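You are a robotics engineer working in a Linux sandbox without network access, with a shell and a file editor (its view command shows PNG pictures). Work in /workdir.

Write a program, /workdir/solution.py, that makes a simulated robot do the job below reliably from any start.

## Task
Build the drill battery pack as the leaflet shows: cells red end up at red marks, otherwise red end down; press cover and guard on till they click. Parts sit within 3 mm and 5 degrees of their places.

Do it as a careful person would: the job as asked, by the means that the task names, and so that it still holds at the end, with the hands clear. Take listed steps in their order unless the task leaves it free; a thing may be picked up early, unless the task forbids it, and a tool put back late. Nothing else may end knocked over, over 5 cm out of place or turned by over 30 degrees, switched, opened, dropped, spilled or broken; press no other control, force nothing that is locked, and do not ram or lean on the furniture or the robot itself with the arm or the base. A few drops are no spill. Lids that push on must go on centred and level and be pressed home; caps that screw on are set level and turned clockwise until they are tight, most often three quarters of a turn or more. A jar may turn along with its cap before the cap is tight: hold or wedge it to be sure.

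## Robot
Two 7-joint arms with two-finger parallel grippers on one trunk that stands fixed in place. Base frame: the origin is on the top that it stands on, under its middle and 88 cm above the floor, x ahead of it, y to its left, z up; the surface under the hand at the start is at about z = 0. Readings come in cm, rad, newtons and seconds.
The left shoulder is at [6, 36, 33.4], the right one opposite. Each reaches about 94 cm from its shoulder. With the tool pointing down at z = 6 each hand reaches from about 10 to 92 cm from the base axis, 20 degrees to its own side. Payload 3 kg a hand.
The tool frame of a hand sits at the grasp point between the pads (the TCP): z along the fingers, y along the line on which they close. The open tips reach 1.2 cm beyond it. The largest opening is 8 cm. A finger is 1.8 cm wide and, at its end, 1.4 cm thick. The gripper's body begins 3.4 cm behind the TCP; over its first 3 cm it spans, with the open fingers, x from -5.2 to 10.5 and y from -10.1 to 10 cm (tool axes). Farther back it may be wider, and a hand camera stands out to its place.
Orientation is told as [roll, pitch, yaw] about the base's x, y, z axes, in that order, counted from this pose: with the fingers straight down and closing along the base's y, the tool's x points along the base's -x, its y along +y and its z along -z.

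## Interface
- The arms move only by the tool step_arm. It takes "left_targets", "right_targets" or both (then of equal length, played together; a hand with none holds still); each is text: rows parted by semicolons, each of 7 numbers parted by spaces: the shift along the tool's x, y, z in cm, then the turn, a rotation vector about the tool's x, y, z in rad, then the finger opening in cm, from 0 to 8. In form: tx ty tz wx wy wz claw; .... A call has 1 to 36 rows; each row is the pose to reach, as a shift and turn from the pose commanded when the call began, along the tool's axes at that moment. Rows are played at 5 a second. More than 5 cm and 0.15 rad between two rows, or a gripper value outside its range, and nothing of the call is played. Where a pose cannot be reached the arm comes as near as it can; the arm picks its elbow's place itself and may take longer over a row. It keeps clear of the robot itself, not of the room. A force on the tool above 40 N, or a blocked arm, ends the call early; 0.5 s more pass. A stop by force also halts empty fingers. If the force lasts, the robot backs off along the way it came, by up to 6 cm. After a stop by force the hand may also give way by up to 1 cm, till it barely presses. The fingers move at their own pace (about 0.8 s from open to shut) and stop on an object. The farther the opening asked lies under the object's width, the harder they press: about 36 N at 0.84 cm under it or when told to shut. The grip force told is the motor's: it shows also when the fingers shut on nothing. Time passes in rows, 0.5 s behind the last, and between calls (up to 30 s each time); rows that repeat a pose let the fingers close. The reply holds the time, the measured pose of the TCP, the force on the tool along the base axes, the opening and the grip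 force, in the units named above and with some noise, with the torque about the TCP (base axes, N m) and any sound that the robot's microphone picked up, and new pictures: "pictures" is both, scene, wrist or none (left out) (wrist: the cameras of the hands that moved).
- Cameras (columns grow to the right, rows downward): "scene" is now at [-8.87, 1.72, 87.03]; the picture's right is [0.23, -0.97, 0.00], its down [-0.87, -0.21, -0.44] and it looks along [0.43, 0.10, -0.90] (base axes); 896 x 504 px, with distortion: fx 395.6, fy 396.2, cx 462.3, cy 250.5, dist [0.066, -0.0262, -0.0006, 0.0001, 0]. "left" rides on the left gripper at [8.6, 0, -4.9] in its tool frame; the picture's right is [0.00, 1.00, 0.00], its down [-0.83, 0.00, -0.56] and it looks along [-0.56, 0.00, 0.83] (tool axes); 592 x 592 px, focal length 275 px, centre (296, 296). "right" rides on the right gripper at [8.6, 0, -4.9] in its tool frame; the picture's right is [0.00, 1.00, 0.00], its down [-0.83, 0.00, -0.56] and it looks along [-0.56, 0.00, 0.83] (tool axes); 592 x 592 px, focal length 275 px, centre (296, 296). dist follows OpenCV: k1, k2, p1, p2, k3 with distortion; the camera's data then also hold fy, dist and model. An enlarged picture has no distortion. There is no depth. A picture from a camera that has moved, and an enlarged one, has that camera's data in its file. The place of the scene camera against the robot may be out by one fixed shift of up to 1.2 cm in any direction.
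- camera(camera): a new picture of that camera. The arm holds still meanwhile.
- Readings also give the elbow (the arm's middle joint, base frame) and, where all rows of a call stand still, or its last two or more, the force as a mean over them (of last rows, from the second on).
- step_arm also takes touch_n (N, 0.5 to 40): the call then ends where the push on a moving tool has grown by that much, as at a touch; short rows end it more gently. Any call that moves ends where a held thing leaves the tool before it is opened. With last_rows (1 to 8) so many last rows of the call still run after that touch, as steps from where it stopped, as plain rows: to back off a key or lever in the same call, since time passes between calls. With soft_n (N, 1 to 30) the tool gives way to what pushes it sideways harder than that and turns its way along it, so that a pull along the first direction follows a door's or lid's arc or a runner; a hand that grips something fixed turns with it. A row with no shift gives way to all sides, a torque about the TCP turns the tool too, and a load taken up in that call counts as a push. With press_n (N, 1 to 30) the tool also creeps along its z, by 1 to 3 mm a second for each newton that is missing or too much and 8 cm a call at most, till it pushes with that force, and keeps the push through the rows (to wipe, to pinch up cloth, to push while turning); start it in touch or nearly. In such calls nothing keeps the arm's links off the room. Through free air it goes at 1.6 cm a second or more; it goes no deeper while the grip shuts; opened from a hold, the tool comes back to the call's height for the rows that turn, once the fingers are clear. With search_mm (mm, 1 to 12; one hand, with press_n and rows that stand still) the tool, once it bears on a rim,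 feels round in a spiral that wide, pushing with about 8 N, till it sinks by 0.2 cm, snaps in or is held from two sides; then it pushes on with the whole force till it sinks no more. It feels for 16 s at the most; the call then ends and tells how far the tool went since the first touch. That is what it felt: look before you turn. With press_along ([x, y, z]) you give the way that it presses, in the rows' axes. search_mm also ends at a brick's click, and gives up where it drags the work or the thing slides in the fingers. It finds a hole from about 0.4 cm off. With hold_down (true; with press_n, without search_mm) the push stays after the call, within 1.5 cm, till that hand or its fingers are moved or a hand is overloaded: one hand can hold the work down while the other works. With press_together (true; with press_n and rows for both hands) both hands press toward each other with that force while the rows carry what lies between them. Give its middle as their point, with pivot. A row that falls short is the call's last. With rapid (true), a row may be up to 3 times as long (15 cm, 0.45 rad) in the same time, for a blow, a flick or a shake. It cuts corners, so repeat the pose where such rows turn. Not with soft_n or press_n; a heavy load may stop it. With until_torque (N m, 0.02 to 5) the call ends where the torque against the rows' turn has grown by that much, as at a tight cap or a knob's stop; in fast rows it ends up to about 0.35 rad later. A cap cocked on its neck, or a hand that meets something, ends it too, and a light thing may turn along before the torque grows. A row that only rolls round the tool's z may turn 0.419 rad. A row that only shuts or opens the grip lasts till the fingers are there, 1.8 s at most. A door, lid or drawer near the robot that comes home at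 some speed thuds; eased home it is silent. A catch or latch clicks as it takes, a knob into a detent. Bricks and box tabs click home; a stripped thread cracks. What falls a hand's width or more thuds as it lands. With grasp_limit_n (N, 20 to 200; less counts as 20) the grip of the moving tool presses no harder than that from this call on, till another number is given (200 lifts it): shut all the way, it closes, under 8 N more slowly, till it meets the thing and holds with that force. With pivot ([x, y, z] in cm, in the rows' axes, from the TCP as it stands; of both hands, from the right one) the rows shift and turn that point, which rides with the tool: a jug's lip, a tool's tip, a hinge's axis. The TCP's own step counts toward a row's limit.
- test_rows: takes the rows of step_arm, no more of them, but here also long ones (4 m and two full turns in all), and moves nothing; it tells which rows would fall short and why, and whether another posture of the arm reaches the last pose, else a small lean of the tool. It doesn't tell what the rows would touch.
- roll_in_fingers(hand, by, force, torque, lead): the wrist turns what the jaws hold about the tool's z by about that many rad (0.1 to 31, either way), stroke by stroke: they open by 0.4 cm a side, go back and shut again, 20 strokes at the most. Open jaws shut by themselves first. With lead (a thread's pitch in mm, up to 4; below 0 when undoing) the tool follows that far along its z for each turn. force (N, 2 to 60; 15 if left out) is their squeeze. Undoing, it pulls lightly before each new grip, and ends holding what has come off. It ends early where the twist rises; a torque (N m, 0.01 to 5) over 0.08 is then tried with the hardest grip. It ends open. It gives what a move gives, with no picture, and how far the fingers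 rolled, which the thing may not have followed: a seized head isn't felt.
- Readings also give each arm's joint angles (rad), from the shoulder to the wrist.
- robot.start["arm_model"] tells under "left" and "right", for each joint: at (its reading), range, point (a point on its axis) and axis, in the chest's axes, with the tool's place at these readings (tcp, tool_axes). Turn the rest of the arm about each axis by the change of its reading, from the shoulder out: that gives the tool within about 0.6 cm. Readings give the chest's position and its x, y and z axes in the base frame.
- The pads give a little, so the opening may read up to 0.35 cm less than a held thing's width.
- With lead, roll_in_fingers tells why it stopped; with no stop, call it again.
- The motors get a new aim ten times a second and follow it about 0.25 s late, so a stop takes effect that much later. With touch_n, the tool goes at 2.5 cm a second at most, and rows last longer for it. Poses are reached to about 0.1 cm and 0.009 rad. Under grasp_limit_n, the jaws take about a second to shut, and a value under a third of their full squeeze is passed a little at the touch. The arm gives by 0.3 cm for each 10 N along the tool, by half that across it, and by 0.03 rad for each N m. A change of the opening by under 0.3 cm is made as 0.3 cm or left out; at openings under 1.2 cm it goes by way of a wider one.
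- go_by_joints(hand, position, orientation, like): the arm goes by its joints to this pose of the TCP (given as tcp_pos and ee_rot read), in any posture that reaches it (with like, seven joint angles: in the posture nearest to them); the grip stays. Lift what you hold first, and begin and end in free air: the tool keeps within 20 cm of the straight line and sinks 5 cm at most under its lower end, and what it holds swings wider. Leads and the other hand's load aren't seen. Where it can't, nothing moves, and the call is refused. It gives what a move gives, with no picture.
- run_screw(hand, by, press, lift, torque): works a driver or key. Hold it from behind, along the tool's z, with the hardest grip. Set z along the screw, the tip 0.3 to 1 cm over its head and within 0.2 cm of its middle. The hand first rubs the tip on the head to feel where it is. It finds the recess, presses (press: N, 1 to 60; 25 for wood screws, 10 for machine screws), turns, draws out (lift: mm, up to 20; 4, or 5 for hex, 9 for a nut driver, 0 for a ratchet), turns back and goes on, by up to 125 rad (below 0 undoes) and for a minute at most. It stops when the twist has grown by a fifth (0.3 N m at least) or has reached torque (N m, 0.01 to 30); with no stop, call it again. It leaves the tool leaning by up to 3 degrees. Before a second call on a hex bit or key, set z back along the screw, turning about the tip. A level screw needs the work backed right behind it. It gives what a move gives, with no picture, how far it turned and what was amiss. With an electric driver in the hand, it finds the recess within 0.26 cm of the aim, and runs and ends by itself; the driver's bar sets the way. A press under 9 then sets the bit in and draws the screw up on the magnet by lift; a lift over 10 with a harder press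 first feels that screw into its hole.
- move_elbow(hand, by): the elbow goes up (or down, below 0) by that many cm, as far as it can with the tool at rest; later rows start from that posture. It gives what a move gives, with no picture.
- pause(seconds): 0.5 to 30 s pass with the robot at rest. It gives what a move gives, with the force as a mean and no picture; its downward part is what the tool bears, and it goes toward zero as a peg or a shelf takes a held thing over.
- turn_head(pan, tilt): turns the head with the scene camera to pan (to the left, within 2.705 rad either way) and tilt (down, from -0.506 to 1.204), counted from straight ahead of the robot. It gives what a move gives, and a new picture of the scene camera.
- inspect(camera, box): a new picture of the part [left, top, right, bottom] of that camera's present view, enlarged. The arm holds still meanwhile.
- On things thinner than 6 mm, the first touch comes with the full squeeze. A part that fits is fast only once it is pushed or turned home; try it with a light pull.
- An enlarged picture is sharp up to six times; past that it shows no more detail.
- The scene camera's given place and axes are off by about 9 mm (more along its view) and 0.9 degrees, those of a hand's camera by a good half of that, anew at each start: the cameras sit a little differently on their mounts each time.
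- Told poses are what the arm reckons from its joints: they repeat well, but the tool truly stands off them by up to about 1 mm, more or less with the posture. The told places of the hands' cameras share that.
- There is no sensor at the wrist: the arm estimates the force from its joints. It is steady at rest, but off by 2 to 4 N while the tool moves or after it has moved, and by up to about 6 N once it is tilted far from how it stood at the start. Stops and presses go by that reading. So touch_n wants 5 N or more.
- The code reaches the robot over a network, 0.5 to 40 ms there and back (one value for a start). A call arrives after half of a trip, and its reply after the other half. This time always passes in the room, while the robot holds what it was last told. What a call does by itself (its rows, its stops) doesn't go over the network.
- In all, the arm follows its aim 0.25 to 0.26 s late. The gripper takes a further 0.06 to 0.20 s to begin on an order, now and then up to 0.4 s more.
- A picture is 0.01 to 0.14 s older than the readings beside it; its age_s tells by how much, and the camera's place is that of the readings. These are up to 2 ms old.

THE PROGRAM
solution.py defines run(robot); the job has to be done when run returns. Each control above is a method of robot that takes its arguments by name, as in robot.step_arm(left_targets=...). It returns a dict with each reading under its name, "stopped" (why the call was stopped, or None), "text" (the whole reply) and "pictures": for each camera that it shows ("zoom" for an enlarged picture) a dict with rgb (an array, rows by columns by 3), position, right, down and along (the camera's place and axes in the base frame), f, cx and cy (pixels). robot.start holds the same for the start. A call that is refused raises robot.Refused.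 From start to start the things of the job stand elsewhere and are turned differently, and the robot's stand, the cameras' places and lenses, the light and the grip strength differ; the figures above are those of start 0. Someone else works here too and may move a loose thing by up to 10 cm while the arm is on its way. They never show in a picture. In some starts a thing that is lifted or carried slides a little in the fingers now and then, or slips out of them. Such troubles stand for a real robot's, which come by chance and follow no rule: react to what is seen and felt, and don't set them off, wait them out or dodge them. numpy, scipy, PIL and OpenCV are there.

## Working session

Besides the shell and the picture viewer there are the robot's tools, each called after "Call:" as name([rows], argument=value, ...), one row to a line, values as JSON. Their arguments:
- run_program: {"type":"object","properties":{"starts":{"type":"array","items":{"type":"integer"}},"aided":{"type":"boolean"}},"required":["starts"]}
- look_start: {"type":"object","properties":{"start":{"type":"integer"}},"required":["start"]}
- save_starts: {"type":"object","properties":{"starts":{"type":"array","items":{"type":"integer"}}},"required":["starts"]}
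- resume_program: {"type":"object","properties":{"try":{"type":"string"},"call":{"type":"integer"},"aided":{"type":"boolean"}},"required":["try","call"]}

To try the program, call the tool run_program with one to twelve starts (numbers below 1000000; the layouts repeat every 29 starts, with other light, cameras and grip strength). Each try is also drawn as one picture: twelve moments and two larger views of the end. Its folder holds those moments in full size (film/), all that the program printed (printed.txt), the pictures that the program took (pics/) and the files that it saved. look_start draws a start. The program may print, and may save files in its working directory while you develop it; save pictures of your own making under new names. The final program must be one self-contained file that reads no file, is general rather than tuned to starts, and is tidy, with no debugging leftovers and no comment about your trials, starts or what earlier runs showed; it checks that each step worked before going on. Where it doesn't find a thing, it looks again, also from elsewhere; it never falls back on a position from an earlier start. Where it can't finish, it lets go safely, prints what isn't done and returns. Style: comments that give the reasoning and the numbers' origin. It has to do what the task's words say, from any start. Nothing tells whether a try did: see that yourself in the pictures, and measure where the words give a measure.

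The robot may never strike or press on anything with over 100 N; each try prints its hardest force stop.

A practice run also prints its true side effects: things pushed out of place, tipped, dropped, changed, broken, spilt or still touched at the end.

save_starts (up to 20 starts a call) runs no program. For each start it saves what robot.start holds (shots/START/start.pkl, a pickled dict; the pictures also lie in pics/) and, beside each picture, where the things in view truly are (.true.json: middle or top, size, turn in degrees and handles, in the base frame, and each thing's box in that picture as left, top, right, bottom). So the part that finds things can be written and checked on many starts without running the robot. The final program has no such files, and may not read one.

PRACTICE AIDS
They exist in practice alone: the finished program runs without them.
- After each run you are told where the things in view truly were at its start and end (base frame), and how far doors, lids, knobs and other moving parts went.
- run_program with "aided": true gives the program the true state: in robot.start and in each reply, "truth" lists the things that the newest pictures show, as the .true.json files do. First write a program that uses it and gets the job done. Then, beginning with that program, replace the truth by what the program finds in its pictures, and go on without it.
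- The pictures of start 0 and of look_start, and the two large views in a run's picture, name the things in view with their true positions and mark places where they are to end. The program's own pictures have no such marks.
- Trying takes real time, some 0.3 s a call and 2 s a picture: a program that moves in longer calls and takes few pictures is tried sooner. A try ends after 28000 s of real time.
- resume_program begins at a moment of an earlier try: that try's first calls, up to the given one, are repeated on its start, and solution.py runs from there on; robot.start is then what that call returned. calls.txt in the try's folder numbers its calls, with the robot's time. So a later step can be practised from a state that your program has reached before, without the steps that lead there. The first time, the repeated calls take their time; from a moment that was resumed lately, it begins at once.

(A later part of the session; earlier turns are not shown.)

View /workdir/tmp/a.png

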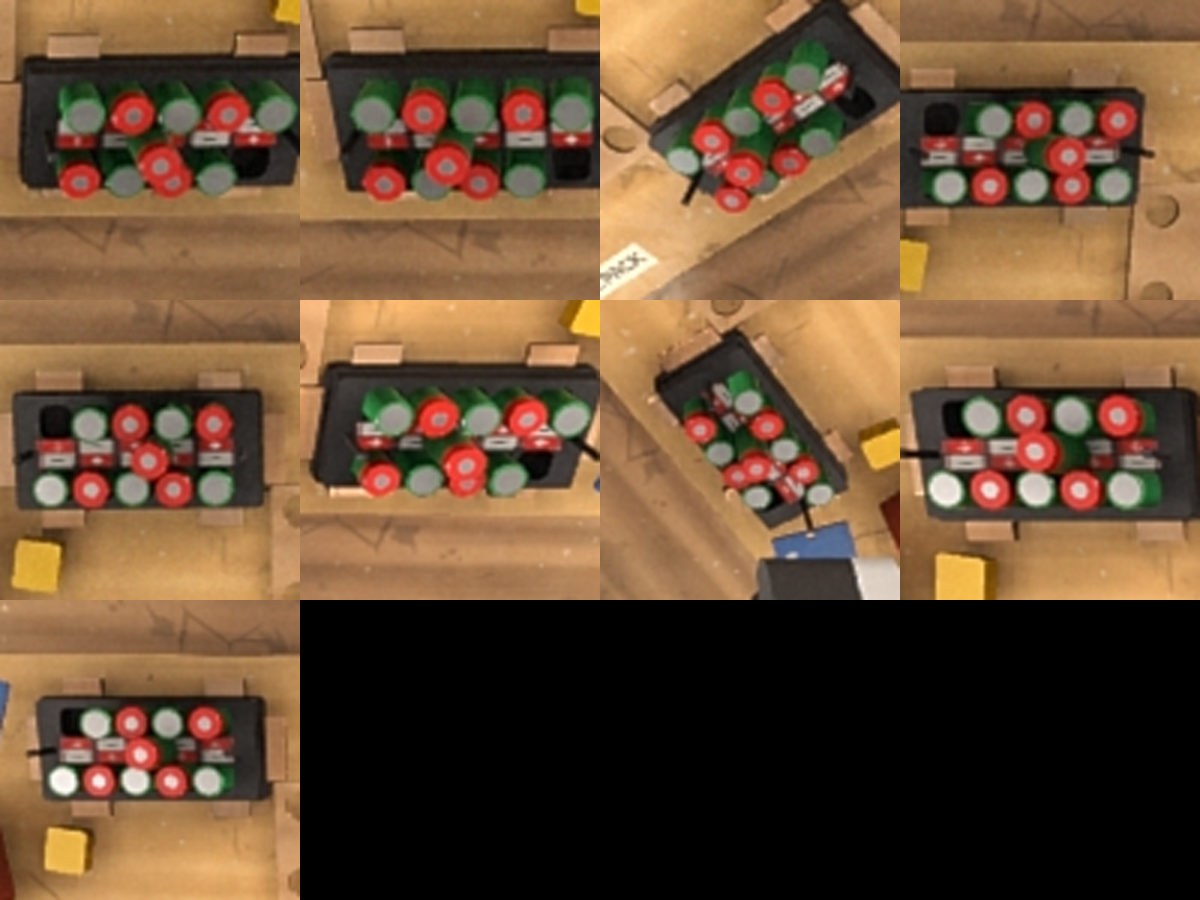

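```bash
cd /workdir && ls && cat build.sh && wc -l src/*.py
```

```text
ba0.py
bak
build.sh
geo0.py
geo1.py
geo2.py
ik0.py
lib0.py
mont.py
pic.py
pics
runs
shots
solution.py
src
start0
sv.py
t_blk.py
t_cal.py
t_cal2.py
t_carve.py
t_dial.py
t_dial2.py
t_dial3.py
t_find.py
t_find2.py
t_hard.py
t_held.py
t_ik.py
t_mask.py
t_mask2.py
t_meet.py
t_plan.py
t_reach.py
t_scene.py
t_self.py
t_self2.py
t_spots.py
t_stage.py
t_sv.py
t_var.py
t_way.py
t_why.py
t_why2.py
tmp
tr.sh
truth.py
#!/bin/bash
# build.sh [dev files...] ; no argument = final
cd /workdir; cat src/[a-f]_*.py "$@" > solution.py; python -c "import ast;ast.parse(open('solution.py').read())"; wc -l solution.py
   134 src/a_base.py
   344 src/b_view.py
   312 src/c_scene.py
   217 src/d_arm.py
    21 src/dev_common.py
    48 src/dev_drop.py
    89 src/dev_hooks.py
    22 src/dev_inject.py
    33 src/dev_survey.py
     5 src/dev_sv2.py
    44 src/dev_x1.py
    24 src/dev_x10.py
    25 src/dev_x11.py
    68 src/dev_x2.py
    31 src/dev_x3.py
    26 src/dev_x4.py
    19 src/dev_x5.py
    24 src/dev_x6.py
    23 src/dev_x7.py
    30 src/dev_x8.py
    39 src/dev_x9.py
   296 src/e_plan.py
   644 src/f_job.py
  2518 total
```

```bash
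cd /workdir && ./build.sh src/dev_hooks.py && cat t_plan.py && ls tmp/st && cat src/dev_hooks.py
```

```text
2036 solution.py
# offline planning of the whole job from a state pkl (uses Job.do with stubs)
from t_meet import *
exec(open('/workdir/src/f_job.py').read())
def desc(s):
    z=s.tool[:3,2]; return '%s c%.1f tilt%.2f yaw%.0f%s'%(s.arm.side[0].upper(),s.cost,np.arccos(np.clip(-z[2],-1,1)),np.degrees(np.arctan2(-s.tool[1,0],-s.tool[0,0])),'' if s.hold.gap==WIDE else ' gap%.1f'%s.hold.gap)
def plan_all(k,sc,thr=4):
    r=Rb(); r.start=pickle.load(open(f'shots/{k%29}/start.pkl','rb')); job=Job(r); job.scene=sc; arms=job.arms
    job.red_up={(c,r):(c%2==0)==(r<0) for r in (1,-1) for c in range(-2,3)}; t0=time.time(); txt=[]; T=[t0]; cur={}
    def dt(): T.append(time.time()); return T[-1]-T[-2]
    def fetch(route):
        cost,part,pick,place=route; extra=''; d=dt()
        if pick.arm is not place.arm:
            pick.arm.hold=pick.hold; pick.arm.load=part; m=meetings(pick.arm,place.arm,Chart(sc)); extra=' meet %d %.1f'%(len(m),m[0][0].cost+m[0][1].cost if m else -1)
        mv=sidestep(shift(z=1.2)@pick.tool,pick.hold,part.kind,Chart(sc,[part]))
        if mv.any(): extra+=' SIDE %s'%mv.round(1)
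        if mv.any() or cost-2.5*(pick.arm is not place.arm)>thr or 'meet 0' in extra: txt.append('   %.1f %s (%.0f,%.0f%s) %s -> %s%s [%.0fs]'%(cost,part.kind,*part.frame[:2,3],'' if part.upright else ' lying',desc(pick),desc(place),extra,d))
        part.frame=place.tool@place.hold.frame; place.arm.aim=place.tool; cur['p']=part; dt(); return place.arm
    def fit_in(arm,step): sc.parts.remove(cur['p']); sc.packed[step]=cur['p']
    def aside(arm,spots): 
        p=cur['p']; txt.append('     aside at %s z %s'%(p.frame[:3,3].round(1),p.frame[:3,2].round(2)))
        if p.kind=='guard' and p.frame[2,2]>0: p.frame=shift(*p.frame[:2,3],.9*sc.inside(BOARD,p.frame[:2,3]))@turn(z=heading(p.frame))
    def shove(part,stand,way): txt.append('   SHOVE %s %s by %s %s tcp %s [%.0fs]'%(part.kind,part.frame[:3,3].round(1),way.round(2),desc(stand),(stand.tool[:3,3].round(1),stand.tool[:3,1].round(2)),dt())); part.frame=shift(*way)@part.frame
    job.fetch,job.fit_in,job.set_aside,job.shove=fetch,fit_in,aside,shove
    for step in job.steps_left():
        if not sc.packed: job.free_tucked(); txt.append('   -- %.0fs'%dt())
        if step=='plate': job.free_guard(); txt.append('   -- %.0fs'%dt())
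        try: job.do(step)
        except Trouble as e: txt.append('   FAIL %s %s'%(step,e))
    print(k%29,'%.0fs'%(time.time()-t0)); print('\n'.join(txt),flush=True)
if __name__=='__main__':
    for f in sys.argv[1:]:
        if f.isdigit(): f=f'tmp/st/start{f}/state.pkl'
        sc=scene_of(f); k=int(f.split('start')[1].split('/')[0])
        plan_all(k,sc)
start0
start113
start118
start119
start124
start136
start2
start30
start32
start34
start35
start36
start37
start38
start39
start40
start42
start43
start48
start49
start51
start52
start55
start56
start57
start60
start84
start89


# ======== dev hooks
import pickle, time, traceback
np.set_printoptions(precision=3, suppress=True, linewidth=200)
LOG = open('log.txt', 'w')
def log(*a): print(*a, file=LOG, flush=True)
def pk(v): return (dict(rgb=v.raw, f=v.focal, cx=v.centre[0]+.5, cy=v.centre[1]+.5), v.tool, v.opening, v.camera.mount, v.camera.balance)
class Spy:
    def __init__(s, r): s.r, s.n, s.t, s.pics = r, 0, 0, 0
    def __getattr__(s, name):
        a = getattr(s.r, name)
        if name in ('start', 'Refused'): return a
        def f(**k):
            s.n += 1
            try: r = a(**k)
            except s.r.Refused as e:
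                s.n -= 1; log('  %s REFUSED %s' % (name, str(e)[:100]), k.get('hand'), np.round(k.get('position', 0), 1), np.round(k.get('orientation', 0), 2), np.round(k.get('like', 0), 1)); raise
            s.t = r.get('time', s.t)
            odd = [l for l in r['text'].split('\n') if not l.startswith(('left_', 'right_', 'time', 'chest', 'head', 'truth', 'left joints allow', 'right joints allow', 'hardest', 'stops so far', 'every row'))]
            if name in ('step_arm', 'go_by_joints'):
                h = k.get('hand') or ('left' if 'left_targets' in k else 'right')
                log('  #%d %.1f %s %s' % (s.n, s.t, name[:4], h[0]), np.round(r[h+'_tcp_pos'], 2), 'o%.2f' % r[h+'_opening'], 'F', r[h+'_contact_force'], 'q', np.round(r[h+'_joint angles'], 1), {x: y for x, y in k.items() if x.endswith(('_n', '_mm'))} or '', ' | '.join(odd)[:700 if 'press_n' in k else 200])
            elif name == 'test_rows' and odd: log('  #%d' % s.n, name, ' | '.join(odd)[:200])
            elif name != 'test_rows': log('  #%d %s' % (s.n, name))
            return r
        return f
def wrap(cls, name, before=None, after=None):
    old = getattr(cls, name)
    def f(s, *a, **k):
        if before: before(s, *a)
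        r = old(s, *a, **k)
        if after: after(s, r, *a)
        return r
    setattr(cls, name, f)
def d_stand(s): return '%s c%.1f tilt%.2f yaw%.0f' % (s.arm.side[0], s.cost, np.arccos(np.clip(-s.tool[2, 2], -1, 1)), np.degrees(np.arctan2(-s.tool[1, 0], -s.tool[0, 0])))
def dump(job):
    st = dict(arms=[dict(mount=a.camera.mount, balance=a.camera.balance, case=a.case, parked=a.parked) for a in job.arms], red_up=job.red_up, hues=job.scene.hues, others=job.scene.others,
              parts=[(p.kind, p.frame) for p in job.scene.parts], done={k: (p.kind, p.frame) for k, p in job.scene.packed.items()}, free=np.packbits(job.scene.free))
    pickle.dump(st, open('state%03d.pkl' % job.robot.n, 'wb'))
wrap(Job, 'do', lambda s, step: (log('STEP', step, 'after call', s.robot.n, 'cpu %.0f' % time.process_time()), dump(s) if step in ((-2, 1), 'plate', 'cover', 'guard') else 0))
wrap(Job, 'fetch', lambda s, r: log(' route %.1f' % r.cost, r.part.kind, r.part.frame[:3, 3].round(1), r.part.frame[:3, 2].round(2), d_stand(r.pick), 'gap', r.pick.hold.gap, '->', d_stand(r.place)))
wrap(Job, 'shove', lambda s, part, stand, move: log(' SHOVE', part.kind, part.frame[:3, 3], d_stand(stand), stand.tool[:3, 3], stand.tool[:3, 1], move))
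wrap(Job, 'set_aside', lambda s, *a: log(' ASIDE'))
wrap(Job, 'confirm', lambda s, *a: LAST.update(share=0, n=0), lambda s, r, arm, part: log('  confirm %.2f (%d)' % (LAST['share'], LAST['n']), LAST['frame'][:3, 3]-s.seats(part.kind)[0][:3, 3]))
wrap(Job, 'press_home', None, lambda s, r, *a: log('  press_home', r))
wrap(Job, 'find_parts', lambda s, views, known: pickle.dump([pk(v) for v in views], open('views%03d.pkl' % s.robot.n, 'wb')), lambda s, r, views, known: log(' found', r, [(p.kind[:2], *p.frame[:2, 3].round(1).tolist(), round(float(p.frame[2, 2]), 2)) for p in s.scene.parts]))
wrap(Job, 'calibrate', None, lambda s, r, arm, lift: log(' cal', arm.side, arm.case[:3, 3], heading(arm.case), between(pose(CAMERA_PLACE, CAMERA_AXES), arm.camera.mount)))
wrap(Scene, 'refit', None, lambda s, r, view, part: log('  refit %.2f' % r[1], r[0][:3, 3]-part.frame[:3, 3], between(part.frame, r[0])[3:]))
_fit = fit_part
LAST = {}
def fit_part(views, kind, *a, **k):
    r = _fit(views, kind, *a, **k); LAST['share'] = max(LAST.get('share', 0), r[1]); LAST['n'] = LAST.get('n', 0)+1; LAST['view'] = views[-1] if views else None; LAST['frame'] = r[0]; return r
def _held_before(s, viewer, holder): LAST.update(hold=holder.hold.frame, share=0, n=0)
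def _held(s, r, viewer, holder):
    log('  held %.2f (%d)' % (LAST['share'], LAST['n']), holder.hold.frame[:3, 3]-LAST['hold'][:3, 3], Rotation.from_matrix(holder.hold.frame[:3, :3]@LAST['hold'][:3, :3].T).as_rotvec())
    if holder.load.kind != 'cell' or LAST['share'] < .75: pickle.dump((pk(LAST['view']), holder.load.kind, holder.tool@holder.hold.frame), open('held%03d.pkl' % s.robot.n, 'wb'))
wrap(Job, 'find_held', _held_before, _held)
wrap(Job, 'lower', None, lambda s, r, arm, tool: log('  lowered %.2f' % r, between(tool, arm.tool)))
wrap(Arm, 'push', None, lambda s, r, *a: log('  pushed', r, 'part z %.2f' % ((s.tool@s.hold.frame)[2, 3]-s.case[2, 3]), s.reply[s.side+'_torque']))
_shown = shown
def _cc(s):
    def shown2(*a):
        r = _shown(*a); LAST['cc'].append(round(float(r), 2)); return r
    LAST['cc'] = []; globals()['shown'] = shown2
def _cc2(s, r): globals()['shown'] = _shown; log('  cells', LAST['cc'], len(r))
wrap(Job, 'check_cells', _cc, _cc2)
_init = Trouble.__init__
def _tr(s, *a): log(' TROUBLE', *a); Exception.__init__(s, *a)
Trouble.__init__ = _tr
STATE = None
def restore(job, st):
    for a, e in zip(job.arms, st['arms']): a.camera.mount, a.camera.balance, a.case, a.parked = e['mount'], e['balance'], e['case'], e['parked']
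    sc = job.scene = Scene(job.right.case); job.red_up = st['red_up']; sc.hues, sc.others = st['hues'], st['others']
    sc.free = np.unpackbits(st['free'])[:sc.free.size].reshape(sc.free.shape).astype(bool)
    sc.parts = [Part(*p) for p in st['parts']]; sc.packed = {k: Part(*p) for k, p in st['done'].items()}
_run = run
def run(robot):
    try: _run(Spy(robot))
    except Exception: log(traceback.format_exc()); raise
    log('END cpu %.0f' % time.process_time())

def resumed(robot, start, state):
    full = pickle.load(open('/workdir/shots/%d/start.pkl' % (start % 29), 'rb'))
    log('start keys', [k for k in full if k not in robot.start], list(robot.start['pictures']))
    for k in full: robot.start.setdefault(k, full[k])
    robot.start['pictures'] = full['pictures']
    job = Job(Spy(robot)); restore(job, pickle.load(open('/workdir/runs/' + state, 'rb')))
    return job
```

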